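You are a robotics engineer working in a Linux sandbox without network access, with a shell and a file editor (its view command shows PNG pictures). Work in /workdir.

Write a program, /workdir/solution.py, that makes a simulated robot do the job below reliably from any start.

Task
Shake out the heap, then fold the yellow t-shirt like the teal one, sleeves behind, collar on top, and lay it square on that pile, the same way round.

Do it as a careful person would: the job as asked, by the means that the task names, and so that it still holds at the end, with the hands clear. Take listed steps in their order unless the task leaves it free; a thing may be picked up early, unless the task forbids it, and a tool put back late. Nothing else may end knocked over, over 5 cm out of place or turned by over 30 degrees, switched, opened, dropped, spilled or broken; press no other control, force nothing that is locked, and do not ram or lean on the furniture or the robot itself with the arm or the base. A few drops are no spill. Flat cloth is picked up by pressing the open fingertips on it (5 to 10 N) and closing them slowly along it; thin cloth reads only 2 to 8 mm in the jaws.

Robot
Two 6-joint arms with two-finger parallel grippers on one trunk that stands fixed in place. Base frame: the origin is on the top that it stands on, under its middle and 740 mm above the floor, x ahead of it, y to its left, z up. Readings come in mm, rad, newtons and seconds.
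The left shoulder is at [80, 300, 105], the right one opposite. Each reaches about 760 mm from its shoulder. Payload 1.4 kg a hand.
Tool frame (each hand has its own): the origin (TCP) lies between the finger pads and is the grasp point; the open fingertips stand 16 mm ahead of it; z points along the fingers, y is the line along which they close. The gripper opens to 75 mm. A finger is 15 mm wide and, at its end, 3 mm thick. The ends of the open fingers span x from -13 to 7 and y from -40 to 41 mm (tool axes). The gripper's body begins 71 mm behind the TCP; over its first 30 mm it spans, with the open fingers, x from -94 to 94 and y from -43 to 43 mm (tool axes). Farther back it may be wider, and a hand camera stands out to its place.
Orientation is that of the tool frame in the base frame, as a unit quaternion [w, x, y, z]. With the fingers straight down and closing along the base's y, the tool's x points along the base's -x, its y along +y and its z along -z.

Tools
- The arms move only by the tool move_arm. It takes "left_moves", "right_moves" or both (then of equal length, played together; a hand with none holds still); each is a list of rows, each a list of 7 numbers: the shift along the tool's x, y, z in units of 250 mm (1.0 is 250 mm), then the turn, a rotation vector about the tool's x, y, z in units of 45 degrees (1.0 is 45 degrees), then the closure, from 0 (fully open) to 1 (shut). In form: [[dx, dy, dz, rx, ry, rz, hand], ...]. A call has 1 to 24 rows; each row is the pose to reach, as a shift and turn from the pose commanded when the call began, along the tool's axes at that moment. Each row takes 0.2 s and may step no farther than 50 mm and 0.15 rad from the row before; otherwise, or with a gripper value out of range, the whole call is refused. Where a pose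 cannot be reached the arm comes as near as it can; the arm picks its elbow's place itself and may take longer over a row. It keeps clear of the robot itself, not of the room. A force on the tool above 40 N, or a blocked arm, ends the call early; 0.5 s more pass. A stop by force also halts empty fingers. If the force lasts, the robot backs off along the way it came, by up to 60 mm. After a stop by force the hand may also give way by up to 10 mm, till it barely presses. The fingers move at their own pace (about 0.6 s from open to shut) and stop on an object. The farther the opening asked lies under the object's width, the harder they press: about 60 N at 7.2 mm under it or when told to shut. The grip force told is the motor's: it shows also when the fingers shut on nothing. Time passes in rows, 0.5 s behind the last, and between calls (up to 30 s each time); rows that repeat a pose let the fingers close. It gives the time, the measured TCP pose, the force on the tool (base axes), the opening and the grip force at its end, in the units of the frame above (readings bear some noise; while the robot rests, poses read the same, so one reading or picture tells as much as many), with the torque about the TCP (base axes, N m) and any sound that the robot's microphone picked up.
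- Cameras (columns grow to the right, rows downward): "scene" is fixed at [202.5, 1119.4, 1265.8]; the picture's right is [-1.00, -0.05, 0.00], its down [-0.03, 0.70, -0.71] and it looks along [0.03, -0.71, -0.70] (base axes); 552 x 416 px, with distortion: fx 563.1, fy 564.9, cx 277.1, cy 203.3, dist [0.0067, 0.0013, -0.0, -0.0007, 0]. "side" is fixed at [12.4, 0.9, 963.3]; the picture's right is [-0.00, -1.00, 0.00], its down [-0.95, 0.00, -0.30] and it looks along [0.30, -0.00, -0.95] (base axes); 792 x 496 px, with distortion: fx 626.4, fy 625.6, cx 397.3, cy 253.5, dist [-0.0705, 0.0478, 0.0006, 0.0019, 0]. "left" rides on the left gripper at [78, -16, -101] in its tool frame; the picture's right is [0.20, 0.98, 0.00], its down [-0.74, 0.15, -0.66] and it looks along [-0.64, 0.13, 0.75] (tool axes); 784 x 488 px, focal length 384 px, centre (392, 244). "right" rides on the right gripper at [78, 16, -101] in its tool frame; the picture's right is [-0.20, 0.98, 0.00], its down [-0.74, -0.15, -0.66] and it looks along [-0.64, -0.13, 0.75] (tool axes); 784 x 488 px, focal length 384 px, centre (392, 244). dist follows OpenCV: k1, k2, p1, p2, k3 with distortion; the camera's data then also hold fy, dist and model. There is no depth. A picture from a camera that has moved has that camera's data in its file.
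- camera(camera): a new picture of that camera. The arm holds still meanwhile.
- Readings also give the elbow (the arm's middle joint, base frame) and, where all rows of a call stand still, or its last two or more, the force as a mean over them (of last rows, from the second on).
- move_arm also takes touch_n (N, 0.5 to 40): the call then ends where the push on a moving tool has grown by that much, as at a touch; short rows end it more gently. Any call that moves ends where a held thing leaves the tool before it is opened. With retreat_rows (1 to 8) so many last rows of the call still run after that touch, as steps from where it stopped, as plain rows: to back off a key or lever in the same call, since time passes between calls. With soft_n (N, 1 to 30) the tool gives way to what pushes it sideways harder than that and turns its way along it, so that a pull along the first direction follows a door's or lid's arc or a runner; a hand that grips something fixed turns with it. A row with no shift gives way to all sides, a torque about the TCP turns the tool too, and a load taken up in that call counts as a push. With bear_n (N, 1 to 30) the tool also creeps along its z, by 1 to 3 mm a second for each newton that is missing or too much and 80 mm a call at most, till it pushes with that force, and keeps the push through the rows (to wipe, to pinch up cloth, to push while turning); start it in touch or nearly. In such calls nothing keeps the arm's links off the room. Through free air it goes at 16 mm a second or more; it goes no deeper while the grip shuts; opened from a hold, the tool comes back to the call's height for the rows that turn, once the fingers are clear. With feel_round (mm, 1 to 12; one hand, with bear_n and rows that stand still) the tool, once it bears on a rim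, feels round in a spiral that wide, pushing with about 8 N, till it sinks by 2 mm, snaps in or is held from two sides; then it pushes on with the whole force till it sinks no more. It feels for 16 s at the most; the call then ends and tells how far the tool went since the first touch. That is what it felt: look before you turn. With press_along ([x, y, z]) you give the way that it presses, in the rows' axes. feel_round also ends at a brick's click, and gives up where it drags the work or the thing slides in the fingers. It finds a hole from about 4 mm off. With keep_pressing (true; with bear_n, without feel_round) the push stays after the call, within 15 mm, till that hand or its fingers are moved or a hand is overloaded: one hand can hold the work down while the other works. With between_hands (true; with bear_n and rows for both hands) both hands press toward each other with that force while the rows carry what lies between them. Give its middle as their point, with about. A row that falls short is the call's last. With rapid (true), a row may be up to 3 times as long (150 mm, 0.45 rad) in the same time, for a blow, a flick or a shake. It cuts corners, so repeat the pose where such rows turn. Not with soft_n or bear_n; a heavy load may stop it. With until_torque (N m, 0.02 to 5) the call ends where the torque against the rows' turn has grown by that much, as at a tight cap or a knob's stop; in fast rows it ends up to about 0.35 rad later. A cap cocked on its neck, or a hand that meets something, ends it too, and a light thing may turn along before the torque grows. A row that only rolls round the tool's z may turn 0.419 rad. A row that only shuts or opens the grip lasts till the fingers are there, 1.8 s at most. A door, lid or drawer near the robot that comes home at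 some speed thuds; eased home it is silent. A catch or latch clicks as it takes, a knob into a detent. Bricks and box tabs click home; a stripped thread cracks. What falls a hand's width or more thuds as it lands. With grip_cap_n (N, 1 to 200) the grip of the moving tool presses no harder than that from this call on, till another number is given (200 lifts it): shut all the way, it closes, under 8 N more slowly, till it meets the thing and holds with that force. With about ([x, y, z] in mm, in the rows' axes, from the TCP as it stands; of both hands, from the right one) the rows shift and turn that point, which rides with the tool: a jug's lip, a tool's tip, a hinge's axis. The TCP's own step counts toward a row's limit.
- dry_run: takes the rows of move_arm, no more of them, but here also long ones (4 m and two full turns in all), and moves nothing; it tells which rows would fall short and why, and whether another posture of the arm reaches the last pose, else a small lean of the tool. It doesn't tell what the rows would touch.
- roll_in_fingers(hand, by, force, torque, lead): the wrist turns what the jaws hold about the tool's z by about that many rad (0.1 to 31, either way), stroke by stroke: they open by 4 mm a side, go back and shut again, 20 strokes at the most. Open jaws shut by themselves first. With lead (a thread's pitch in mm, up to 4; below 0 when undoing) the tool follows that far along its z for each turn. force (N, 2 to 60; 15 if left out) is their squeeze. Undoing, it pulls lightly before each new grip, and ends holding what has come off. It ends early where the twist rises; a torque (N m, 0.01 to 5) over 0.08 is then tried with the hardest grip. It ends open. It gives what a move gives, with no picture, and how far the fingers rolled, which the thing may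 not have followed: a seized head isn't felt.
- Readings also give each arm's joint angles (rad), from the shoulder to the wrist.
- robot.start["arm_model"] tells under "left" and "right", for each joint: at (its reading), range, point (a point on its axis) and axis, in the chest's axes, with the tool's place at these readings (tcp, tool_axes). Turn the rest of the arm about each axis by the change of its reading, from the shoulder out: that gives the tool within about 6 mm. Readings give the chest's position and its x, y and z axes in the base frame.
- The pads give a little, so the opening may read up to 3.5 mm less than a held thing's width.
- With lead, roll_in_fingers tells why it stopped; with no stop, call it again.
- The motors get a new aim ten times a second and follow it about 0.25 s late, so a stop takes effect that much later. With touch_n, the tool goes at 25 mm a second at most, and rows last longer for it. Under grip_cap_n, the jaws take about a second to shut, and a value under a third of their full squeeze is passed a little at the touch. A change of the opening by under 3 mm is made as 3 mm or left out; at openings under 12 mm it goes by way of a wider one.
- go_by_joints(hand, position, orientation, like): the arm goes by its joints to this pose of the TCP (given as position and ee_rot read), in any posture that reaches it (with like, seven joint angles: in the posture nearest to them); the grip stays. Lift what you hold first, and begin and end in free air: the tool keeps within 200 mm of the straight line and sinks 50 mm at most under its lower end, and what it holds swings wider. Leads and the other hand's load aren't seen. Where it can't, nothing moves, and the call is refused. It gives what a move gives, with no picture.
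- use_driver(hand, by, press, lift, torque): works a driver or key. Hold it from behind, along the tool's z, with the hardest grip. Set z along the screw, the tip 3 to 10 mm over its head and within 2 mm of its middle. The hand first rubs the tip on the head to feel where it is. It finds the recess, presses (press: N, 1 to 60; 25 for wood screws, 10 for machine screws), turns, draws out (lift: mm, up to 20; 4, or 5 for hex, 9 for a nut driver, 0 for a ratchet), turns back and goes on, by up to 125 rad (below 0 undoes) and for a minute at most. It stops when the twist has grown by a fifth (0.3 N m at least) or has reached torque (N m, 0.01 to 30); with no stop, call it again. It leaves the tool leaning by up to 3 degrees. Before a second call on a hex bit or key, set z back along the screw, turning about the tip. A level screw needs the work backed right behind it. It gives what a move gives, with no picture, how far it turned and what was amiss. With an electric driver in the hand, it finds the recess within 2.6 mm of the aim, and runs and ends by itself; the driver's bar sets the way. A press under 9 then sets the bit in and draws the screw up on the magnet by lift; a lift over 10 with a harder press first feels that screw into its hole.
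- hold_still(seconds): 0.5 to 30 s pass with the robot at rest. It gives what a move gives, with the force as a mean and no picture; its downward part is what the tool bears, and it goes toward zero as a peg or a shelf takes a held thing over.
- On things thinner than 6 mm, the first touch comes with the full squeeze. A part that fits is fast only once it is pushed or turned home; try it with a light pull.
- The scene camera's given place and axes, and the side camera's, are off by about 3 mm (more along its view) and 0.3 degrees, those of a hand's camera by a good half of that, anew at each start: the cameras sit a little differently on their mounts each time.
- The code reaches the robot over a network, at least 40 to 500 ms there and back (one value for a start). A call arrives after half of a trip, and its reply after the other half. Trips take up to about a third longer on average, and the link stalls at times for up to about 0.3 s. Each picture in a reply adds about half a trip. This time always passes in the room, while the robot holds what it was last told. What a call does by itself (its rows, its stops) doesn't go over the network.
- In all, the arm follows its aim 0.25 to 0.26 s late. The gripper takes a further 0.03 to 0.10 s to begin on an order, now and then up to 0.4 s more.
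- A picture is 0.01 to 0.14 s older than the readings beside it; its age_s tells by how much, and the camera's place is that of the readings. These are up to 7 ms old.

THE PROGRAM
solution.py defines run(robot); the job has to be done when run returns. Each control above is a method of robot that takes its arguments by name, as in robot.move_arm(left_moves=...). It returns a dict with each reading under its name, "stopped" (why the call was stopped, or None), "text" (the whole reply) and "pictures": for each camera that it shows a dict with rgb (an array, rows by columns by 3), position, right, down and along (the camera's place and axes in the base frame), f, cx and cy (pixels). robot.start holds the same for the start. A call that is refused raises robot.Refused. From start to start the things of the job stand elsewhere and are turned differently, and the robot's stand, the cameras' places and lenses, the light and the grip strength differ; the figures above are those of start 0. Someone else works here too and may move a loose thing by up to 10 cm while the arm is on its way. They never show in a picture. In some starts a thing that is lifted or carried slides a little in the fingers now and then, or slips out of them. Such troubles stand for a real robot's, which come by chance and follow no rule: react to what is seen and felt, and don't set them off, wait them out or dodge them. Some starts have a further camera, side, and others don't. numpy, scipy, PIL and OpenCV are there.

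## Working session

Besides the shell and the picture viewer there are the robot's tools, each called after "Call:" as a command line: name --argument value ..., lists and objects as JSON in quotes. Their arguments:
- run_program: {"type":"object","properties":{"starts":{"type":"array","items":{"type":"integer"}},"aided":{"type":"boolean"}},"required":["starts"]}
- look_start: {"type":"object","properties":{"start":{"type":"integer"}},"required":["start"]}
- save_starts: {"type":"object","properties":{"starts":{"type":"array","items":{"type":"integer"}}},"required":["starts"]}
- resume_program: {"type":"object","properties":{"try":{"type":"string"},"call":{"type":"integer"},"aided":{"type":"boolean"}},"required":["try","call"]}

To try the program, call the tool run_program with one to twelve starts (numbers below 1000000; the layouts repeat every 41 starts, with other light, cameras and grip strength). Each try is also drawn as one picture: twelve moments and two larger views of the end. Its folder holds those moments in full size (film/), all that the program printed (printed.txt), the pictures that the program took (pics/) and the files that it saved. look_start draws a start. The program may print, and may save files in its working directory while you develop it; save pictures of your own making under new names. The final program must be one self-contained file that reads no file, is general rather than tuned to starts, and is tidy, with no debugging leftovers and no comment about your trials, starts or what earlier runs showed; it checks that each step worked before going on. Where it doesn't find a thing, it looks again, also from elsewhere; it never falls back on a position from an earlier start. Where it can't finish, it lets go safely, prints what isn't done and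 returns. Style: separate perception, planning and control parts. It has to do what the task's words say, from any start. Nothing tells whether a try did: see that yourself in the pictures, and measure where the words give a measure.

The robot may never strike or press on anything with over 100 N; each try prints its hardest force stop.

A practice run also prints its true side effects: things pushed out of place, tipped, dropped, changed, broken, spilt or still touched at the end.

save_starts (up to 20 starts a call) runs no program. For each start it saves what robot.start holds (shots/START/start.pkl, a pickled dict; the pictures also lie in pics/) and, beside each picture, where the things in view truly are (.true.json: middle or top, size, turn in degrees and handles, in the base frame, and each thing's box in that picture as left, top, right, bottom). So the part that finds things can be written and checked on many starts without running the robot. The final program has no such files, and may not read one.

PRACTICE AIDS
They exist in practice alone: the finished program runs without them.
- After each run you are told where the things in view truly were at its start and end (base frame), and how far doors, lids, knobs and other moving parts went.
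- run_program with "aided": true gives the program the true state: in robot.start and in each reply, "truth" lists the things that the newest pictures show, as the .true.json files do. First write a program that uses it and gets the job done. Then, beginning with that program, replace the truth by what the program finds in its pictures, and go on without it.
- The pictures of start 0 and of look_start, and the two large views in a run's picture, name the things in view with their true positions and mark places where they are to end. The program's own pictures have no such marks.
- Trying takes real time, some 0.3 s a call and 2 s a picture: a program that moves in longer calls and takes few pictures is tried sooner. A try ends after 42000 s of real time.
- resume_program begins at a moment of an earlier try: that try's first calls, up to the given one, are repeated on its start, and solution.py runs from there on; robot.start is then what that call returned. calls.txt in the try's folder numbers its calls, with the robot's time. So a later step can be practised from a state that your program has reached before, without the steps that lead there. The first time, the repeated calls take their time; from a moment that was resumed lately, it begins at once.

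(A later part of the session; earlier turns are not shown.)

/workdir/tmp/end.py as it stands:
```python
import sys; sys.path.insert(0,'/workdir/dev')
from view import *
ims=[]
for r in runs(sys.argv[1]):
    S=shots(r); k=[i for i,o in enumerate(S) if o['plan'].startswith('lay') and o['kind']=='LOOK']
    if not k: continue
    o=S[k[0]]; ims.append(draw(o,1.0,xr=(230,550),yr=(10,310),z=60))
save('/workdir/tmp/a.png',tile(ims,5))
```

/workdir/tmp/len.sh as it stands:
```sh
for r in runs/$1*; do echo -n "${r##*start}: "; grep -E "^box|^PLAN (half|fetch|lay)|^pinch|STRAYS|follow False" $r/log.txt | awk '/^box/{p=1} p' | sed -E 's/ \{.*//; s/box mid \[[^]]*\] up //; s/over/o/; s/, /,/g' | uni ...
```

```bash
cd /workdir && ls runs | tail -15 && python3 tmp/end.py "058*" && bash tmp/len.sh 058 2>&1 | head -60
```

```text
057_start124
057_start125
057_start126
058_start113
058_start114
058_start115
058_start116
058_start120
058_start121
058_start123
058_start124
058_start125
058_start126
058_start127
058_start128
113: 
114: -0 423x187 o 3 [184,189,187,185,183];half; [3.8,4.6];0 208x190 o 2 [193,190,189,187,185];fetch; [4.6];0 223x183 o 4 [183,183,183,180,179];0 224x183 o 3 [183,183,185,181,181];lay; [7.2,6.1];-175 216x197 o 7 [185,190,198,201,193];-175 243x195 o 7 [190,189,196,204,193];STRAYS 16.46 4.76 pile (386,163,2) edges [13.0,10.0,-1.0,4.0];
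115: 0 416x192 o 2 [183,191,194,189,183];half; [4.4,3.4];0 207x193 o 3 [193,193,191,187,179];fetch; [3.9];0 212x186 o 2 [185,186,184,181,177];0 212x186 o 2 [184,186,185,182,177];lay; [6.3,6.8];-176 191x204 o 4 [198,202,203,206,200];-175 225x201 o 4 [195,198,201,204,200];STRAYS 21.72 15.67 pile (388,160,0) edges [10.0,15.0,15.0,3.0];
116: 0 418x187 o 1 [181,187,188,182,180];half; [3.6,3.7];1 296x186 o 2 [186,187,182,181,177];half; [6.3,6.0];5 200x189 o 2 [188,188,182,180,174];fetch; [7.0];0 223x178 o 1 [178,177,178,178,168];0 223x178 o 1 [178,177,178,177,168];lay; [6.4,9.0];-169 239x184 o 17 [64,170,183,185,183];-170 257x185 o 6 [188,188,183,183,178];STRAYS 26.16 26.33 pile (389,158,1) edges [13.0,17.0,-15.0,21.0];
120: -0 428x184 o 2 [181,186,185,177,174];half; [3.6,3.2];-0 212x184 o 3 [188,184,182,179,180];fetch; [3.8];-2 223x175 o 5 [178,175,175,174,172];-1 224x176 o 5 [178,175,175,174,171];lay; [6.4,6.4];-177 176x202 o 28 [196,201,206,204,179];-176 235x201 o 7 [185,195,203,209,183];STRAYS 11.92 8.19 pile (386,171,2) edges [3.0,5.0,-4.0,-7.0];
121: 1 419x184 o 3 [175,182,185,181,182];half; [4.3,3.8];1 210x184 o 3 [189,184,183,181,181];fetch; [6.2];5 216x181 o 4 [180,177,181,180,178];5 216x181 o 4 [180,177,181,181,180];lay; [6.5,6.5];-177 200x203 o 10 [185,191,207,210,203];-178 231x201 o 11 [184,185,199,214,202];STRAYS 21.56 15.45 pile (383,166,-1) edges [19.0,11.0,17.0,-1.0];
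123: 0 421x182 o 2 [179,184,184,178,174];half; [3.9,3.5];0 208x182 o 2 [181,180,180,180,180];fetch; [3.9];0 216x177 o 3 [175,175,175,176,178];0 216x177 o 4 [175,175,175,176,179];lay; [6.2,6.6];-178 177x195 o 25 [162,195,211,200,182];176 233x203 o 9 [182,196,198,219,189];STRAYS 15.68 4.26 pile (384,165,-2) edges [3.0,7.0,-1.0,-6.0];
124: 
125: 2 410x189 o 3 [180,187,192,188,180];half; [4.3,3.8];0 285x190 o 2 [189,191,190,183,176];half; [5.8,6.0];2 201x190 o 2 [192,193,188,181,174];fetch; [4.3];8 243x186 o 5 [187,187,185,177,163];7 243x186 o 5 [187,187,186,178,165];lay; [4.3,2.7];-173 257x222 o 12 [187,206,222,229,222];-175 274x222 o 10 [187,203,221,230,224];STRAYS 47.15 5.76 pile (385,164,-1) edges [49.0,26.0,4.0,-7.0];
126: -1 421x188 o 1 [184,187,188,185,181];half; [4.3,3.5];-0 207x191 o 2 [192,191,190,187,183];fetch; [3.9];-0 215x187 o 4 [184,185,187,185,182];-0 216x187 o 4 [184,185,187,185,182];lay; [6.6,7.0];-178 199x202 o 5 [182,196,204,206,189];-178 234x199 o 6 [186,195,202,205,190];STRAYS 17.78 10.36 pile (385,162,-2) edges [3.0,10.0,-2.0,-1.0];
127: 0 416x180 o 2 [176,178,181,179,177];half; [3.5,5.5];0 207x180 o 2 [181,178,178,181,175];fetch; [4.3];4 210x178 o 3 [176,177,178,180,173];4 210x178 o 3 [176,177,178,181,174];lay; [6.2,6.6];-175 188x191 o 12 [188,189,196,192,181];-176 232x192 o 3 [185,190,193,195,185];STRAYS 19.4 10.25 pile (381,161,2) edges [16.0,3.0,13.0,0.0];
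128: 4 426x182 o 1 [176,181,183,180,177];half; [4.1,5.3];3 300x182 o 2 [182,183,179,179,174];half; [5.3,7.5];5 214x182 o 3 [187,184,179,177,174];fetch; [4.8];-0 237x176 o 2 [177,175,175,175,173];-0 237x176 o 2 [178,175,175,175,173];lay; [6.1,7.0];-179 224x187 o 4 [80,184,183,191,189];-180 252x190 o 4 [187,191,184,194,190];STRAYS 28.53 2.93 pile (383,163,-1) edges [26.0,-1.0,3.0,-2.0];
```

```bash
cd /workdir && wc -l src/*.py && cat src/50_job.py && cat dev/v3.py dev/v1.py
```

```text
   53 src/00_head.py
   94 src/10_vision.py
  297 src/15_shirt.py
   77 src/17_calibration.py
  229 src/20_arms.py
  423 src/30_plans.py
  279 src/40_control.py
  271 src/50_job.py
 1723 total


# ----------------------------------------------------------------------------------------------
# The job
# ----------------------------------------------------------------------------------------------

class Job:
    """Looks, chooses the next plan, has it carried out and checks what came of it."""

    ATTEMPTS, TRIES, SPREADING_STEPS, STROKES = 4, 3, 16, 9
    TEAL_HEIGHT, LAID_HEIGHT = PILE_HEIGHT - 6.0, PILE_HEIGHT + 16.0
    HELD_SHORT = 22.0
    TEAL_TOP = is_teal, TEAL_HEIGHT, Cut.FOLDED

    def __init__(self, robot):
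        self.body = Body(robot)
        self.hands = Hands(self.body)
        self.spreading, self.folding = Spreading(self.body.arms), Folding(self.body.arms)
        self.shifting = Shifting(self.body.arms)
        self.cameras = [camera for camera in ("side", "scene") if camera in robot.start["pictures"]]
        self.pile = self.home = None
        self.pile_top = self.TEAL_TOP
        self.left_to_do = "the yellow t-shirt is not shaken out"

    def do(self):
        self.calibrate()
        for _ in range(self.ATTEMPTS):
            if self.home is not None:
                self.clear_pile()
            self.spread()
            if self.fold() and self.stack():
                self.left_to_do = "the pile is not back in its place"
                if not self.return_pile():
                    raise GiveUp("it can't be pushed there")
                return
        raise GiveUp("the attempts are used up")

    def wind_up(self):
        """Let go of everything and leave the pile where it belongs."""
        self.hands.rise(HANDS)
        if self.home is not None:
            self.return_pile()
        self.hands.park()

    # Looking

    def calibrate(self):
        """Find out where the hands truly are when the joints read as they do; else the readings have to do."""
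        for hand in HANDS * 2:
            if self.body.arms[hand] is self.body.models[hand]:
                self.hands.park()
                overview, views = self.body.picture(self.cameras[0]), self.hands.survey(hand, table_views(SIDE[hand]))
                self.body.arms[hand] = Calibration(self.body.models[hand], overview, views).true_arm()

    def look(self, height=4.0):
        """The yellow shirt on the table."""
        self.hands.park()
        for camera in self.cameras * 2:
            cloth = Cloth([self.body.picture(camera)], is_yellow, height)
            if cloth.found:
                return cloth
        raise GiveUp("the yellow t-shirt is nowhere in view")

    def look_left(self, colour, height):
        """The left arm hides some of the pile's side wherever it is, so two pictures are put together."""
        self.hands.uncover_pile()
        first = self.body.picture(self.cameras[0])
        self.hands.park()
        return Cloth([first, self.body.picture(self.cameras[0])], colour, height)

    def find_pile(self, up=None):
        """The pile's rectangle, by the shirt that lies on top; None if too little of that shows."""
        colour, height, outline = self.pile_top
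        return self.look_left(colour, height).folded_box(up, outline)

    def search_pile(self):
        """Roughly where the pile is, as the left hand's camera shows it."""
        views = self.hands.survey("left", pile_views(self.body.arms["left"]))
        teal = Cloth([picture for _, picture in views], is_teal, self.TEAL_HEIGHT)
        if not teal.found:
            raise GiveUp("the pile is nowhere in view")
        return Box(teal.points.mean(0), -AHEAD, Cut.FOLDED_LENGTH, Cut.FOLDED_WIDTH)

    # Carrying out a plan

    def perform(self, cloth, *plans):
        """Carry out plans that hold the cloth together, unless it has been moved; tells whether all went well."""
        grasps = {}
        for plan in plans:
            grasps.update(plan.grasps)
            if not (self.hands.hover(plan) and not cloth.has_moved(self.body.picture(self.cameras[0]))
                    and self.hands.pinch(plan) and self.hands.follow(plan.path)):
                self.hands.put_back(grasps)
                return False
        if plan.away:
            self.hands.let_go(plan.away)
        return self.body.move(plan.retreat)

    def persist(self, planner, height):
        """Look, plan and act till it has gone well; False if it doesn't, or if the cloth isn't fit for the step."""
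        for _ in range(self.TRIES):
            cloth = self.look(height)
            plans = planner(cloth)
            if not plans or None in plans:
                return False
            if self.perform(cloth, *plans):
                return True
        return False

    # Shaking out

    def spread(self):
        """Shake the shirt out till it lies ready for folding."""
        self.left_to_do, history = "the yellow t-shirt is not shaken out", []
        for _ in range(self.SPREADING_STEPS):
            cloth = self.look()
            placing = cloth.matcher.fit(Cut.BODY)
            if self.lies_ready(cloth, placing):
                return
            plan = next((plan for plan in self.spreading_plans(cloth, placing, history) if plan is not None), None)
            if plan is None:
                raise GiveUp("the shirt lies out of reach")
            self.perform(cloth, plan)
            history.append(plan.name)
        raise GiveUp("the shirt doesn't come to lie flat")

    @staticmethod
    def lies_ready(cloth, placing):
        offset = placing.origin - Spreading.HEM_PLACE
        return (placing.score > 0.8 and not cloth.shows_print() and abs(heading(placing.up)) < deg(10)
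                and -20 < offset[0] < 25 and abs(offset[1]) < 28)

    def spreading_plans(self, cloth, body, history):
        """The plans that may bring the shirt on, the most promising first."""
        hem, top = cloth.matcher.fit(Cut.HEM), cloth.matcher.fit(Cut.TOP)
        known = body if body.score > 0.8 else top if top.score > 0.72 else None
        sleeves = []
        if known is not None:
            for side in (-1, 1) if cloth.shows_print() else (1, -1):
                outward = unit(known.at(Cut.CUFF_TOP, side) - known.at((380.0, 0.0)))
                sleeves.append(cloth.outermost(known.at((320.0, 235.0), side), outward))
            if sleeves[0][1] < sleeves[1][1] - 100:
                yield self.spreading.drag(cloth, sleeves[0])
        if hem.score > 0.85 and cloth.shows_hem(hem) and history[-3:].count("hem") < 3:
            yield self.spreading.by_hem(cloth, hem)
        if history[-3:].count("ends") < 3:
            ends = sleeves or cloth.ends()
            if np.linalg.norm(ends[0] - ends[1]) > 370:
                yield self.spreading.by_ends(cloth, ends)
        corners = cloth.corners()
        for corner in np.roll(corners, -(history[-1:] == ["drag"]), axis=0):
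            yield self.spreading.drag(cloth, corner)

    # Folding

    def fold(self):
        """Fold both sides in and the hem up, and draw the packet aside; tells whether it has come out neat."""
        self.left_to_do = "the yellow t-shirt is not folded"
        steps = (self.left_side, 4.0), (self.right_side, 4.0), (self.hem_up, 8.0), (self.aside, 12.0)
        return all(self.persist(*step) for step in steps) and self.packet(self.look(20.0)) is not None

    def left_side(self, cloth):
        placing = cloth.matcher.fit(Cut.BODY)
        return self.lies_ready(cloth, placing) and self.folding.side(cloth, placing, 1)

    def right_side(self, cloth):
        placing = cloth.matcher.fit(Cut.RIGHT_SIDE, up=AHEAD)
        return placing.score > 0.7 and self.folding.side(cloth, placing, -1)

    def hem_up(self, cloth):
        strip = cloth.box(AHEAD)
        return strip.measures(410.0, 185.0, 40.0) and [self.folding.half(cloth, strip, 204.0)]

    def aside(self, cloth):
        packet = cloth.box(AHEAD)
        return packet.measures(205.0, 185.0, 40.0) and [self.folding.fetch(packet)]

    @staticmethod
    def packet(cloth):
        """The box of the folded shirt, or None if it isn't neat."""
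        box = cloth.box(AHEAD)
        return box if box.measures(229.0, 185.0, 35.0) else None

    # Stacking

    def stack(self):
        """Draw the pile within reach and lay the folded shirt on it; tells whether it lies there neatly."""
        self.left_to_do = "the yellow t-shirt is folded but not on the pile"
        self.fetch_pile()
        for _ in range(self.TRIES):
            cloth = self.look(20.0)
            packet = self.packet(cloth)
            if packet is None or cloth.shows_print() or self.lay(cloth, packet):
                break
        self.left_to_do = "the yellow t-shirt doesn't lie neatly on the pile"
        laid = self.look_left(is_yellow, self.LAID_HEIGHT)
        if not laid.found or self.pile.distances(laid.points.mean(0)) > 0:
            return False
        self.pile_top = is_yellow, self.LAID_HEIGHT, laid.outline_on(self.pile)
        return laid.shows_print() and max(laid.strays_from(self.pile)) < 24

    def lay(self, cloth, packet):
        """Lay the packet on the pile and look before letting go; if it lies badly, lift it and aim better."""
        stacking, aim = Stacking(self.body.arms, cloth, packet), self.pile
        if not self.perform(cloth, stacking.lay(aim)):
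            return False
        for _ in range(self.TRIES):
            seen = Cloth([self.body.picture(self.cameras[0])], is_yellow, self.LAID_HEIGHT).box(self.pile.up)
            seen = replace(seen, middle=seen.at(-self.HELD_SHORT / 2))
            if seen.is_near(self.pile, 10.0, deg(5)):
                break
            way, aim = stacking.lift(aim), stacking.corrected(aim, seen, self.pile)
            if not self.hands.follow(way + stacking.lower(aim)):
                self.hands.rise(HANDS)
                return False
        return self.hands.move(stacking.release(aim))

    def fetch_pile(self):
        """Draw the pile to where both hands reach it, and note where it stood."""
        self.pile = self.home = self.find_pile()
        if self.home is None:
            self.home = self.search_pile()
            stroke = self.shifting.draw(self.home, self.shifting.working_place(self.home))
            self.hands.stroke(stroke)
            self.pile, seen = stroke.place, self.find_pile()
            if seen is None:
                raise GiveUp("the pile can't be made out")
            self.pile, self.home = seen, replace(seen, middle=seen.middle + self.home.middle - self.pile.middle)
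        self.shift_pile(self.shifting.draw, self.shifting.working_place(self.home))

    def shift_pile(self, planner, goal, angle=10.0):
        """Stroke the pile toward the goal for as long as it follows, looking each time where it has got to."""
        for _ in range(self.STROKES):
            before = self.pile
            stroke = None if before.is_near(goal, 20.0, deg(angle)) else planner(before, goal)
            if stroke is None:
                return
            self.hands.stroke(stroke)
            self.pile = self.find_pile(unit(before.up + stroke.place.up)) or stroke.place
            if self.pile.is_near(before, 4.0, deg(2)):
                return

    def return_pile(self):
        """Push the pile back to where it stood; tells whether it is there."""
        self.shift_pile(self.shifting.push, self.home, 18.0)
        return self.pile.is_near(self.home, 42.0, deg(25))

    def clear_pile(self):
        """Take a badly laid shirt off the pile, and put the pile back to make room."""
        for _ in range(3):
            cloth = self.look_left(is_yellow, PILE_HEIGHT)
            if not cloth.found or self.pile.distances(cloth.points).min() > 0:
                break
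            plan = self.spreading.take_off(cloth, self.pile)
            if plan is not None:
                self.perform(cloth, plan)
        self.pile_top = self.TEAL_TOP
        self.pile = self.find_pile(self.pile.up) or self.pile
        self.shift_pile(self.shifting.draw, self.home)
        self.home = None


def run(robot):
    job = Job(robot)
    try:
        job.do()
        print("The yellow t-shirt lies folded on the pile.")
    except (GiveUp, robot.Refused) as reason:
        print(f"Not done: {job.left_to_do} ({reason}).")
        with suppress(GiveUp, robot.Refused):
            job.wind_up()
VAR=VARS.get(START,START%3) if 'VARS' in globals() else START%3
log('VAR',VAR)
SHORT=10.0
if VAR:
    def _slope(self,aim):
        L=self.length
        way=[(-30,1.0*L),(0.2*L-30,0.8*L),(0.6*L-30,0.45*L),(0.8*L-30,0.27*L),(L-15,0.22*L),(L,0.13*L)]
        return [self._over(aim,a-SHORT,h,step=20.0) for a,h in way]
    Stacking._slope=_slope; Stacking.DRAG=28.0
    _rel=Stacking.release
    Stacking.release=lambda s,aim: _rel(s,replace(aim,middle=aim.at(SHORT)))
if VAR==2:
    def _fold(self):
        self.left_to_do = "the yellow t-shirt is not folded"
        def cuff(cloth):
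            strip=cloth.box(AHEAD); self.hem=strip.at(-strip.length/2)
            return strip.measures(410.0,185.0,40.0) and [self.folding.half(cloth,strip,104.0)]
        def roll(cloth):
            strip=cloth.box(AHEAD); done=(strip.at(-strip.length/2)-self.hem)@strip.up; log('cuff done',float(done))
            return strip.measures(315.0,185.0,45.0) and [self.folding.half(cloth,strip,204.0-done)]
        steps=(self.left_side,4.0),(self.right_side,4.0),(cuff,8.0),(roll,12.0),(self.aside,12.0)
        return all(self.persist(*step) for step in steps) and self.packet(self.look(20.0)) is not None
    Job.fold=_fold
def _lay(self,cloth,packet):
    st,aim=Stacking(self.body.arms,cloth,packet),self.pile
    plan=st.lay(aim); n=len(st._slope(aim)); slope=plan.path[-n:]
    if not self.perform(cloth,replace(plan,path=plan.path[:-n])): return False
    def snap(k):
        for c in ('scene','left','side'):
            p=self.body.picture(c); pickle.dump(p,open(f'{k}_{c}.pkl','wb'))
        return p
    snap('hang'); self.hands.move(slope[:3]); snap('mid'); self.hands.move(slope[3:])
    seen=Cloth([snap('low')],is_yellow,self.LAID_HEIGHT).box(self.pile.up); log('HELD',_pb(seen),'pile',_pb(self.pile))
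    return self.hands.move(st.release(aim))
Job.lay=_lay
Job.ATTEMPTS=1; Job.SPREADING_STEPS=8; PICS.update(['lay'])
def _final(job):
    if job.home is not None:
        a=job.body.arms['left']; q=np.minimum(job.pile.middle,(400,520)); job.hands.survey('left',[a.stance(at_height(q,165.0),a.bearing(q),OPEN)]); log('TRUE',_teal(job)); job.hands.park()
_do=Job.do
def _d(job):
    _do(job); _final(job)
Job.do=_d
_wu=Job.wind_up
def _w(job):
    _wu(job); _final(job)
Job.wind_up=_w
```

View /workdir/tmp/a.png

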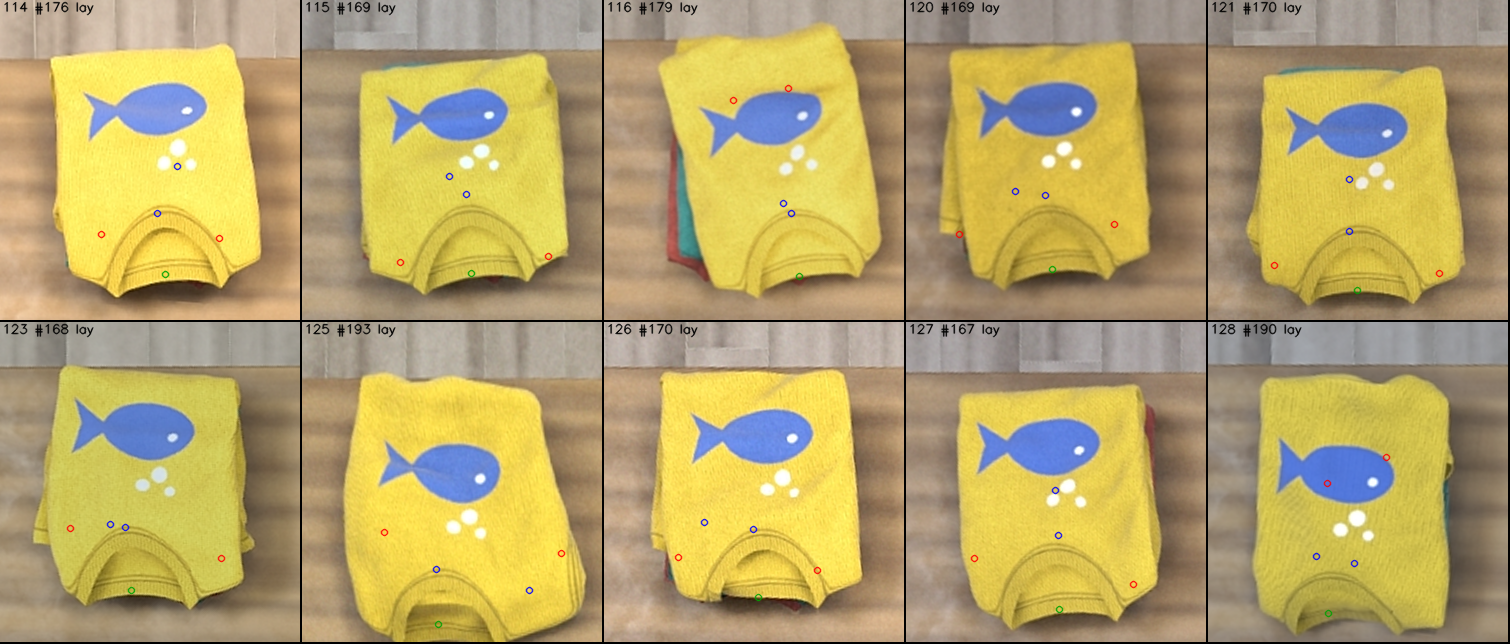

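```bash
cd /workdir && cat src/00_head.py src/30_plans.py
```

```text
"""Shake out a crumpled t-shirt, fold it like the ones on the pile and lay it on that pile.

Units are mm, rad and N in the robot's base frame, unless a name says otherwise.
"""
from contextlib import suppress
from copy import copy
from dataclasses import dataclass, field, replace
from functools import cache, cached_property
from itertools import groupby, product, takewhile

import cv2
import numpy as np
from scipy import ndimage
from scipy.spatial import cKDTree
from scipy.spatial.transform import Rotation

cv2.setNumThreads(1)

HANDS = ("left", "right")
SIDE = {"left": 1, "right": -1}
AHEAD, LEFTWARD = np.array([1.0, 0.0]), np.array([0.0, 1.0])
TABLE_END = 530.0
PILE_HEIGHT = 42.0
deg = np.radians


class GiveUp(Exception):
    """The job can't be finished; the message tells why."""


def unit(v):
    v = np.asarray(v, float)
    return v / max(np.linalg.norm(v), 1e-9)


def heading(v):
    return float(np.arctan2(v[1], v[0]))


def direction(angle):
    return np.array([np.cos(angle), np.sin(angle)])


def left_of(v):
    return np.array([-v[1], v[0]], float)


def wrap(angle):
    return (angle + np.pi) % (2 * np.pi) - np.pi


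def at_height(xy, z):
    return np.array([xy[0], xy[1], z], float)


# ----------------------------------------------------------------------------------------------
# Planning: what the hands do with the cloth
# ----------------------------------------------------------------------------------------------

@dataclass
class Plan:
    """Pinch with jaws that open by `bite`, follow the path, and draw off by the shifts in `away`.

    While the jaws close, the hands move into the cloth by `draw`; half the bite keeps the inner finger still.
    """

    name: str
    grasps: dict
    path: list
    away: dict
    bite: float = 44.0
    draw: float = 0.0
    least_gap: float = 1.0
    hover: float = 120.0
    approach: list = field(default_factory=list)
    retreat: list = field(default_factory=list)


def arc(start, end, part, end_height, rise):
    """A point on the bow along which the fingertips fold an edge over."""
    angle, way = np.pi * part, np.subtract(end, start)
    height = 10.0 + part * (end_height - 10.0) + rise * np.linalg.norm(way) / 2 * np.sin(angle)
    return at_height(start + way * (1 - np.cos(angle)) / 2, height)


def on_table(pose):
    """A grasp's pose has its TCP at the height of the surface."""
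    return replace(pose, position=at_height(pose.position, 0.0))


def table_views(side):
    """Poses with the wrist turned in different ways, from which a hand's camera sees much of the bare table."""
    return [Pose.of_tips((x, y, 150.0), tool_axes(side * deg(yaw), deg(lean), side * deg(toward)), 0.5)
            for x, y, yaw, lean, toward in ((175.0, side * 65.0, -102, 28, -90), (165.0, side * -110.0, 0, 30, -90),
                                            (400.0, 65.0 + side * 45.0, 50, 35, -30),
                                            (300.0, 120.0 + side * 75.0, -102, 28, -90))]


def pile_views(arm):
    """Poses from which the left hand's camera sees the table's left end."""
    places = (340.0, 400.0), (280.0, 520.0), (200.0, 440.0)
    return [arm.stance(at_height(place, 165.0), arm.bearing(place), OPEN) for place in places]


class Spreading:
    """Plans that take the shirt from any state toward lying flat, face down, its collar away from the robot."""

    HEM_PLACE = np.array([138.0, -8.0])

    def __init__(self, arms):
        self.arms = arms

    def drag(self, cloth, corner):
        """Lift the shirt by one corner so that it drops open, and draw it out toward the left."""
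        inward = cloth.inward(corner)
        point = corner + 15.0 * inward
        hand = "right" if point[1] < 40 else "left"
        start, end = {"right": ((450.0, -340.0), (320.0, 120.0)), "left": ((330.0, -250.0), (320.0, 120.0))}[hand]
        arm, turn = self.arms[hand], wrap(-2 * heading(left_of(inward))) / 2
        grasp = arm.grasp(point, inward, [(end, turn)])
        if grasp is None:
            return None

        def at(place, height, part):
            place = at_height(place, height)
            return Waypoint({hand: arm.stance(place, grasp.yaw + part * (grasp.ideal_yaw + turn - grasp.yaw))})

        along = np.subtract(end, start)
        path = [at((point + start) / 2, 250, 0), at(start, 490, 0.2), at(start + 0.12 * along, 380, 0.3),
                at(start + 0.7 * along, 90, 0.8), at(end, 28, 1)]
        return Plan("drag", {hand: grasp}, path, {hand: 28.0 * unit(along)}, bite=38.0)

    def take_off(self, cloth, pile):
        """Lift the shirt off the pile, high enough to trail nowhere, and put it down on the free side of the table."""
        arm = self.arms["left"]
        depth = Map.read(ndimage.distance_transform_edt(cloth.mask), cloth.points) * Map.CELL
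        beyond = pile.distances(cloth.points)
        merit = np.minimum(depth, 40.0) - 100.0 * (np.abs(beyond) < 35.0) - 0.05 * np.linalg.norm(cloth.points - cloth.points.mean(0), axis=1)
        best = np.argmax(merit)
        point = cloth.points[best]
        grasp = arm.grasp(point, direction(arm.bearing(point) + np.pi / 2), floor=PILE_HEIGHT * (beyond[best] < 0))
        if grasp is None:
            return None
        places = [at_height(point, 150.0), (390.0, 200.0, 420.0), (350.0, -150.0, 400.0), (330.0, -170.0, 70.0)]
        path = [Waypoint({"left": arm.stance(place, arm.bearing(place))}) for place in places]
        return Plan("take off", {"left": grasp}, path, {"left": (0.0, 0.0)}, bite=50.0)

    def by_ends(self, cloth, ends):
        """Shake the shirt by two ends, such as the sleeves."""
        left, right = sorted(ends, key=lambda point: -point[1])
        width = min(np.linalg.norm(left - right) - 38.0, 435.0)
        inward = {"left": cloth.inward(left), "right": cloth.inward(right)}
        return self._hang("ends", {"left": left, "right": right}, inward, width, 350.0, (192.0, -38.0), shake=True)

    def by_hem(self, cloth, placing):
        """Hang the shirt by the corners of its hem."""
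        corners, inward = {}, {}
        for hand, side in zip(HANDS, sorted((1, -1), key=lambda side: -side * placing.across[1])):
            inward[hand] = unit(placing.up - side * placing.across)
            corners[hand] = cloth.outermost(placing.at(Cut.HEM_CORNER, side), -inward[hand], 30.0)
        return self._hang("hem", corners, inward, 296.0, Cut.LENGTH, self.HEM_PLACE + [24.0, 0.0], shake=False)

    def _hang(self, name, corners, inward, width, length, end, shake):
        """Lift the shirt taut between the hands, take it out over the table's edge and draw it back to `end`."""
        points = {hand: corners[hand] + 14.0 * inward[hand] for hand in HANDS}
        between = points["left"] - points["right"]
        if unit(between)[1] < 0.4:
            return None
        turns_over = (inward["left"] + inward["right"]) @ left_of(between) > 0
        grasps, yaws = {}, {}
        for hand, side in SIDE.items():
            slant = wrap(2 * (heading(inward[hand]) + np.pi / 2 - heading(between))) / 2
            line, y = heading(between) + slant, end[1] + side * width / 2
            turns = np.pi / 2 - line + np.array([0.0, -slant if turns_over else slant])
            later = [((450.0, y), turns[0]), ((end[0], y), turns[1])]
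            grasps[hand] = self.arms[hand].grasp(points[hand], inward[hand], later)
            if grasps[hand] is None:
                return None
            yaws[hand] = grasps[hand].ideal_yaw + turns

        def at(x, z, part=0.0, apart=width, level=False, **pace):
            poses = {}
            for hand, side in SIDE.items():
                arm, place = self.arms[hand], np.array([x, end[1] + side * apart / 2, z])
                poses[hand] = arm.stance(place, np.dot((1 - part, part), yaws[hand]), least_lean=88.0 * level)
            return Waypoint(poses, **pace)

        top, first_x = length + 35.0, np.clip((points["left"][0] + points["right"][0]) / 2 - 80.0, 300.0, 400.0)
        path = [at(first_x, 260, apart=min(width, np.linalg.norm(between)) - 10), at(420, top, level=True)]
        if shake:
            path += [at(420 + x, top + z, level=True, rows=1, rapid=True)
                     for x, z in ((50, -60), (-50, 20), (50, -60), (-50, 20), (0, 0))]
        beyond = TABLE_END + 45.0
        path += [at(beyond, top - 30), at(beyond, 170), at(480, 80, 0.3), at(300, 45, 0.7), at(end[0], 26, 1)]
        away = {hand: (0.0, side * 24.0) if shake else (-20.0, side * 16.0) for hand, side in SIDE.items()}
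        return Plan(name, grasps, path, away, bite=42.0)


class Folding:
    """Plans that fold the flat shirt, which lies face down with its collar away from the robot."""

    SHOULDER_FOLD, HEM_FOLD = 90.0, 83.0
    FETCH_PLACE = np.array([185.0, -50.0])

    def __init__(self, arms):
        self.arms = arms

    @staticmethod
    def _mirrored(placing, side, point, fold_line, slack):
        """Where a point of the cloth comes to lie when that side is folded in."""
        outward = side * placing.across
        return point - (2 * ((point - placing.origin) @ outward - fold_line) - slack) * outward

    def side(self, cloth, placing, side):
        """Two plans that fold one side in, or none.

        The other side's arm reaches over to the hem's corner and lifts it out of the way of this side's arm,
        which takes the sleeve. Then both turn the edge over together.
        """
        own, other = HANDS[::side]
        corner, corner_at = self._corner(other, cloth, placing, side)
        sleeve, sleeve_at = self._sleeve(own, cloth, placing, side)
        if sleeve is None:
            return []
        away = -30.0 * side * placing.across
        waiting = Pose(np.array([200.0, -side * 50.0, 130.0]), tool_axes(side * deg(20), deg(15), side * deg(70)), 0.5)
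        beside = self.arms[own].stance(at_height(sleeve.pose.position[:2] - 3 * away, 130.0), 0.0, 0.5)
        path = [Waypoint({other: corner_at(max(part, 0.3)), own: sleeve_at(part)}) for part in np.linspace(0.1, 1, 10)]
        return [Plan("corner", {other: corner}, [Waypoint({other: corner_at(part)}) for part in (0.15, 0.3)], {}, 40.0, 20.0,
                     hover=70.0, approach=[Waypoint({other: waiting}, swing=True)]),
                Plan("sleeve", {own: sleeve}, path, {own: away, other: away}, 46.0, 23.0, hover=70.0,
                     approach=[Waypoint({own: beside}, swing=True)], retreat=[Waypoint({other: waiting, own: beside})])]

    def _corner(self, hand, cloth, placing, side):
        """The grasp across the side seam at the hem, and the poses of its fold, in which the hand tips over."""
        outward = side * placing.across
        corner = cloth.outermost(placing.at(Cut.HEM_CORNER, side), outward - placing.up, 30.0)
        start = cloth.edge(corner + 22.0 * placing.up, -outward) - 26.0 * outward
        end = self._mirrored(placing, side, start, self.HEM_FOLD, 14.0)

        def leaning(tips, lean):
            return Pose.of_tips(tips, tool_axes(heading(placing.up), deg(lean), heading(outward)))

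        def at(part):
            return leaning(arc(start, end, part, 19.0, 0.8), np.interp(part, (0.0, 0.3, 1.0), (0.0, 26.0, 40.0)))

        pose = self.arms[hand].first_reached(leaning(at_height(start + 20.0 * outward, 8.0), lean) for lean in range(-8, 12))
        return Grasp(on_table(pose), -outward), at

    def _sleeve(self, hand, cloth, placing, side):
        """The grasp at the sleeve's top edge, and the poses of its fold, in which the hand turns with that edge."""
        arm, inward, turn = self.arms[hand], direction(heading(placing.up) - side * deg(125)), side * deg(65)
        start = self._sleeve_edge(cloth, placing, side) + 36.0 * inward
        end = self._mirrored(placing, side, start, self.SHOULDER_FOLD, 16.0)
        grasp = arm.grasp(start - 23.0 * inward, inward, [(end, turn)], deg(8))
        return grasp, lambda part: arm.stance(arc(start, end, part, 18.0, 0.8) + [0, 0, TIP_AHEAD], grasp.yaw + part * turn)

    @staticmethod
    def _sleeve_edge(cloth, placing, side):
        """A point of the top edge, as far out as the sleeve lies spread."""
        shoulder, cuff = placing.at(Cut.SHOULDER, side), placing.at(Cut.CUFF_TOP, side)
        along = unit(cuff - shoulder)
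        inward = side * left_of(along)
        reach = next((d for d in (75.0, 60.0, 45.0, 30.0) if cloth.covers(shoulder + (d + 8) * along + 14 * inward)[0]), 0)
        return cloth.edge(shoulder + reach * along, inward)

    def half(self, cloth, strip, line):
        """Fold the near edge over a line that lies so far from it, holding it taut by both ends."""
        starts, plan = edge_plan("half", self.arms, cloth, strip, 34.0, 1.0)
        span = (starts["left"] - starts["right"]) @ strip.across + 8.0

        def at(hand, part):
            end = strip.at(2 * line - 34.0 - strip.length / 2, SIDE[hand] * span / 2)
            place = arc(starts[hand], end, part, 28.0, 0.7)
            place[:2] += strip.across * ((end - place[:2]) @ strip.across) * min(4 * part, 1.0)
            return self.arms[hand].abreast(SIDE[hand], place, strip.up)

        path = [Waypoint({hand: at(hand, part) for hand in HANDS}) for part in np.linspace(0.0, 1.0, 15)[1:]]
        return replace(plan, path=path, away={hand: 34.0 * strip.up for hand in HANDS},
                       retreat=[apart(self.arms, strip, strip.length / 2 - 80.0)])

    def fetch(self, packet):
        """Draw the folded shirt by its closed end off the table's edge and out of the pile's way."""
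        arm, bite, tab = self.arms["right"], 46.0, 30.0
        start = packet.at(tab - packet.length / 2)
        grasp = arm.grasp(start - bite / 2 * packet.up, packet.up, tilt=deg(12))
        if grasp is None:
            return None
        end, yaw = self.FETCH_PLACE + tab * AHEAD, grasp.ideal_yaw - heading(packet.up)
        path = [Waypoint({"right": arm.stance(at_height(place, height), yaw)}, step=30.0)
                for place, height in ((end + 80.0 * AHEAD, 32.0), (end, 26.0))]
        return Plan("fetch", {"right": grasp}, path, {"right": -30.0 * AHEAD}, bite, bite / 2, least_gap=2.0, hover=80.0)


def apart(arms, box, along):
    """Both hands abreast and well apart, above a place on a box's middle line."""
    return Waypoint({hand: arms[hand].abreast(side, at_height(box.at(along, side * 115.0), 115.0), box.up, grip=0.5)
                     for hand, side in SIDE.items()}, swing=True)


def edge_plan(name, arms, cloth, box, tab, least_gap):
    """The beginning of a plan that takes a box's near edge by both ends; gives also the points that are held."""
    bite, starts, grasps = tab + 13.0, {}, {}
    for hand, side in SIDE.items():
        near = cloth.edge(box.at(-box.length / 2, side * (box.width / 2 - 30.0)), box.up)
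        rim = cloth.edge(near + 24.0 * box.up + side * 30.0 * box.across, -side * box.across)
        starts[hand] = rim + (tab - 24.0) * box.up - side * 18.0 * box.across
        pose = arms[hand].abreast(side, at_height(starts[hand] - bite / 2 * box.up, 0.0), box.up)
        grasps[hand] = Grasp(on_table(pose), box.up)
    return starts, Plan(name, grasps, [], {}, bite, bite / 2, least_gap, 80.0, [apart(arms, box, 60.0 - box.length / 2)])


class Stacking:
    """The moves that lift the folded shirt by its closed end and lay it on the pile, turned face up."""

    TAB, DRAG = 34.0, 12.0

    def __init__(self, arms, cloth, packet):
        self.arms, self.packet, self.length = arms, packet, packet.length - self.TAB
        starts, self.plan = edge_plan("lay", arms, cloth, packet, self.TAB, 2.0)
        self.across = {hand: (starts[hand] - packet.middle) @ packet.across + 3.0 * SIDE[hand] for hand in HANDS}
        self.clear = PILE_HEIGHT + self.length + 28.0

    def _held(self, middle, up, height, gap=0.0, **pace):
        places = {hand: at_height(middle + self.across[hand] * left_of(up), height) for hand in HANDS}
        return Waypoint({hand: self.arms[hand].abreast(SIDE[hand], places[hand], up, grip_for(gap)) for hand in HANDS},
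                        **pace)

    def _over(self, aim, along, height, **pace):
        """The hands so far beyond where the collar is to lie, and so high above the pile."""
        return self._held(aim.at(self.packet.length / 2 - along), -aim.up, PILE_HEIGHT + height, **pace)

    def _slope(self, aim):
        return [self._over(aim, along * self.length, height * self.length, step=20.0)
                for along, height in ((0.0, 0.95), (0.2, 0.8), (0.6, 0.45), (0.85, 0.22), (1.0, 0.13))]

    def lay(self, aim):
        """Lift the packet till it hangs free, carry it to the pile and lower it."""
        packet = self.packet
        path = [self._held(packet.at(self.TAB - packet.length / 2 + along), packet.up, height, step=30.0)
                for along, height in ((15.0, 60.0), (60.0, 0.8 * self.length), (60.0, self.clear))]
        return replace(self.plan, path=path + self.lower(aim))

    def lower(self, aim):
        """The collar comes down just short of its place and is drawn there, so that all lies taut."""
        hanging = self._over(aim, -self.DRAG, self.clear - PILE_HEIGHT, step=30.0)
        return [hanging, replace(hanging, rows=4)] + self._slope(aim)

    def lift(self, aim):
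        """Take the packet up again the way it was lowered."""
        return self._slope(aim)[-2:0:-1] + [self._over(aim, 0.2 * self.length, self.clear - PILE_HEIGHT, step=30.0)]

    def release(self, aim):
        """Open, and stroke the held end outward so that it falls flat."""
        return [self._over(aim, self.length + along, height, gap=gap, rows=rows)
                for along, height, gap, rows in ((4, 25, 20, 2), (12, 30, 28, 1), (54, 30, 28, 4), (58, 90, 28, 3))]

    @staticmethod
    def corrected(aim, seen, pile):
        """The aim that brings a packet onto the pile, if the last aim has put it where it is seen."""
        turn = np.clip(wrap(heading(pile.up) - heading(seen.up)), -deg(10), deg(10))
        shift = np.clip(pile.middle - seen.middle, -25.0, 25.0)
        return replace(aim, middle=aim.middle + shift, up=direction(heading(aim.up) + turn))


@dataclass
class Stroke:
    """A hand feels for a surface at the pose `touch`, goes its way, and should leave the pile at `place`.

    A stroke that glides has to keep its height above that surface; any other presses on it.
    """

    hand: str
    touch: Pose
    way: list
    place: Box
    glides: bool = False


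class Shifting:
    """Strokes of open fingertips that bring the pile within both hands' reach, and back again."""

    WIDEST_SLANT, TIGHTEST_BEND, GYRATION = deg(28), 140.0, 80.0
    LAG, YIELD, BETWEEN_ARMS = 12.0, 0.7, 240.0

    def __init__(self, arms):
        self.arms = arms

    @staticmethod
    def working_place(pile):
        """The nearest place where both hands can lay a shirt on the pile."""
        return replace(pile, middle=np.array([400.0, 160.0]), up=-AHEAD)

    def draw(self, pile, goal):
        """Press on the middle of the pile and take it along, in short steps so that its shirts stay together.

        The pile turns only while it slides, so a short way begins backward. The soft arm trails its command,
        so the stroke goes a little too far and comes back before the hand lifts.
        """
        arm = self.arms["left"]
        way, turn = goal.middle - pile.middle, np.clip(wrap(heading(goal.up) - heading(pile.up)) / self.YIELD, -0.8, 0.8)
        length = np.linalg.norm(way)
        back = max(120.0 * abs(turn) - length / 2, 0.0)

        def at(distance, part, depth=2.0):
            place = pile.middle + distance * unit(way)
            yaw = arm.bearing((pile.middle + goal.middle) / 2) + (part - 0.5) * turn
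            return Pose(at_height(place, PILE_HEIGHT + TIP_AHEAD - depth * arm.pressing_depth(place)), tool_axes(yaw))

        lag = self.LAG * (1 + 1.5 * max(unit(way) @ direction(arm.bearing(goal.middle)), 0.0))
        stops = [*np.arange(0.0, -back, -20.0), *np.arange(-back, length + lag, 20.0), length + lag, length]
        steps = [Waypoint({"left": at(stop, part)}, rows=rows)
                 for stop, part in zip(stops, np.linspace(0.0, 1.0, len(stops))) for rows in (1, 3)]
        return Stroke("left", at(0, 0, 0.0), steps + [Waypoint({"left": at(length, 1, -1.0)}, rows=3)], goal)

    def push(self, pile, goal):
        """Push low against the bottom shirt, from the right or from ahead, so that what lies on top isn't touched.

        The pile goes much as a cart does. Between the arms it is kept square, as they couldn't push it otherwise.
        A long way is gone straight, and the turn is left for its last stretch. None if no push brings it on.
        """
        way = goal.middle - pile.middle
        straight = wrap(heading(left_of(way)) - heading(goal.up))
        end_heading = heading(goal.up) + np.clip(straight, -deg(8), deg(8))
        if pile.middle[1] < self.BETWEEN_ARMS:
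            bearing = min(heading(way), deg(118))
            way = min(self.BETWEEN_ARMS + 45.0 - pile.middle[1], way[1]) * direction(bearing)
            end_heading = heading(-AHEAD) + (bearing - heading(LEFTWARD)) / 3
        elif np.linalg.norm(way) > 135:
            way -= 85.0 * unit(unit(way) + direction(end_heading - np.pi / 2))
            way, end_heading = unit(way) * min(np.linalg.norm(way), 120.0), heading(left_of(way))
        onward = -pile.across * np.clip(way @ -pile.across, 0.0, 45.0)
        return self._arc(pile, way, end_heading) or self._arc(pile, onward, heading(pile.up))

    def _arc(self, pile, way, end_heading):
        """A push on the face that suits the way best, of those that a hand can reach."""
        most = np.linalg.norm(way) / self.TIGHTEST_BEND
        turn = np.clip(wrap(end_heading - heading(pile.up)), -most, most)
        faces = (-pile.across, pile.width / 2, 44.0), (pile.up, pile.length / 2, 34.0)
        for face in sorted(faces, key=lambda face: -face[0] @ direction(heading(way) - turn / 2)):
            places, touches = self._course(pile, way, turn, *face)
            runs = [(hand, self._run(self.arms[hand], touches, sign)) for hand, sign in product(HANDS, (-1, 1))]
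            hand, poses = max(runs, key=lambda run: len(run[1]))
            if len(poses) > 3:
                off = poses[-1].moved(at_height(-28.0 * touches[len(poses) - 1][1], 0.0))
                steps = [Waypoint({hand: pose.moved([0, 0, 5.0])}, step=22.0) for pose in poses[1:] + [off]]
                return Stroke(hand, poses[0], steps, places[len(poses) - 1], glides=True)
        return None

    def _course(self, pile, way, turn, inward, depth, room):
        """The pile's places during a push on one face, and for each where the fingertips touch and how they face."""
        slant = wrap(heading(way) - heading(inward) - turn / 2) / self.YIELD
        slant, depth = np.clip(slant, -self.WIDEST_SLANT, self.WIDEST_SLANT), depth - 0.7 * self.LAG
        length = way @ direction(heading(inward) + self.YIELD * slant + turn / 2)
        if length < 12:
            return [], []
        aside = np.clip(-(self.GYRATION ** 2 * turn / length + depth * np.sin(slant)) / np.cos(slant), -room, room)
        places = [pile, pile]
        touches = [(pile.middle - (depth + before) * inward + aside * left_of(inward), inward) for before in (46.0, 26.0)]
        for part in np.linspace(0.0, 1.0, 2 + int(length / 30.0)):
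            facing = direction(heading(inward) + part * turn)
            middle = pile.middle + part * length * direction(heading(inward) + slant + part * turn / 2)
            places.append(replace(pile, middle=middle, up=direction(heading(pile.up) + part * turn)))
            touches.append((middle - depth * facing + aside * left_of(facing), facing))
        return places, touches

    @staticmethod
    def _run(arm, touches, sign):
        """Leaning poses whose fingertips touch there side by side, as far as the arm gets with that side ahead."""
        def pushing(touch, facing, lean):
            axes = tool_axes(heading(sign * facing), lean, heading(facing))
            ahead = TIP_AHEAD * np.sin(lean) + 8.0 * np.cos(lean)
            return Pose(at_height(touch - ahead * facing, fingertip_drop(axes, FULL_GAP)), axes)

        leans = deg([32, 38, 26, 44, 20])
        return list(takewhile(arm.reaches, (arm.first_reached(pushing(*touch, lean) for lean in leans) for touch in touches)))
```

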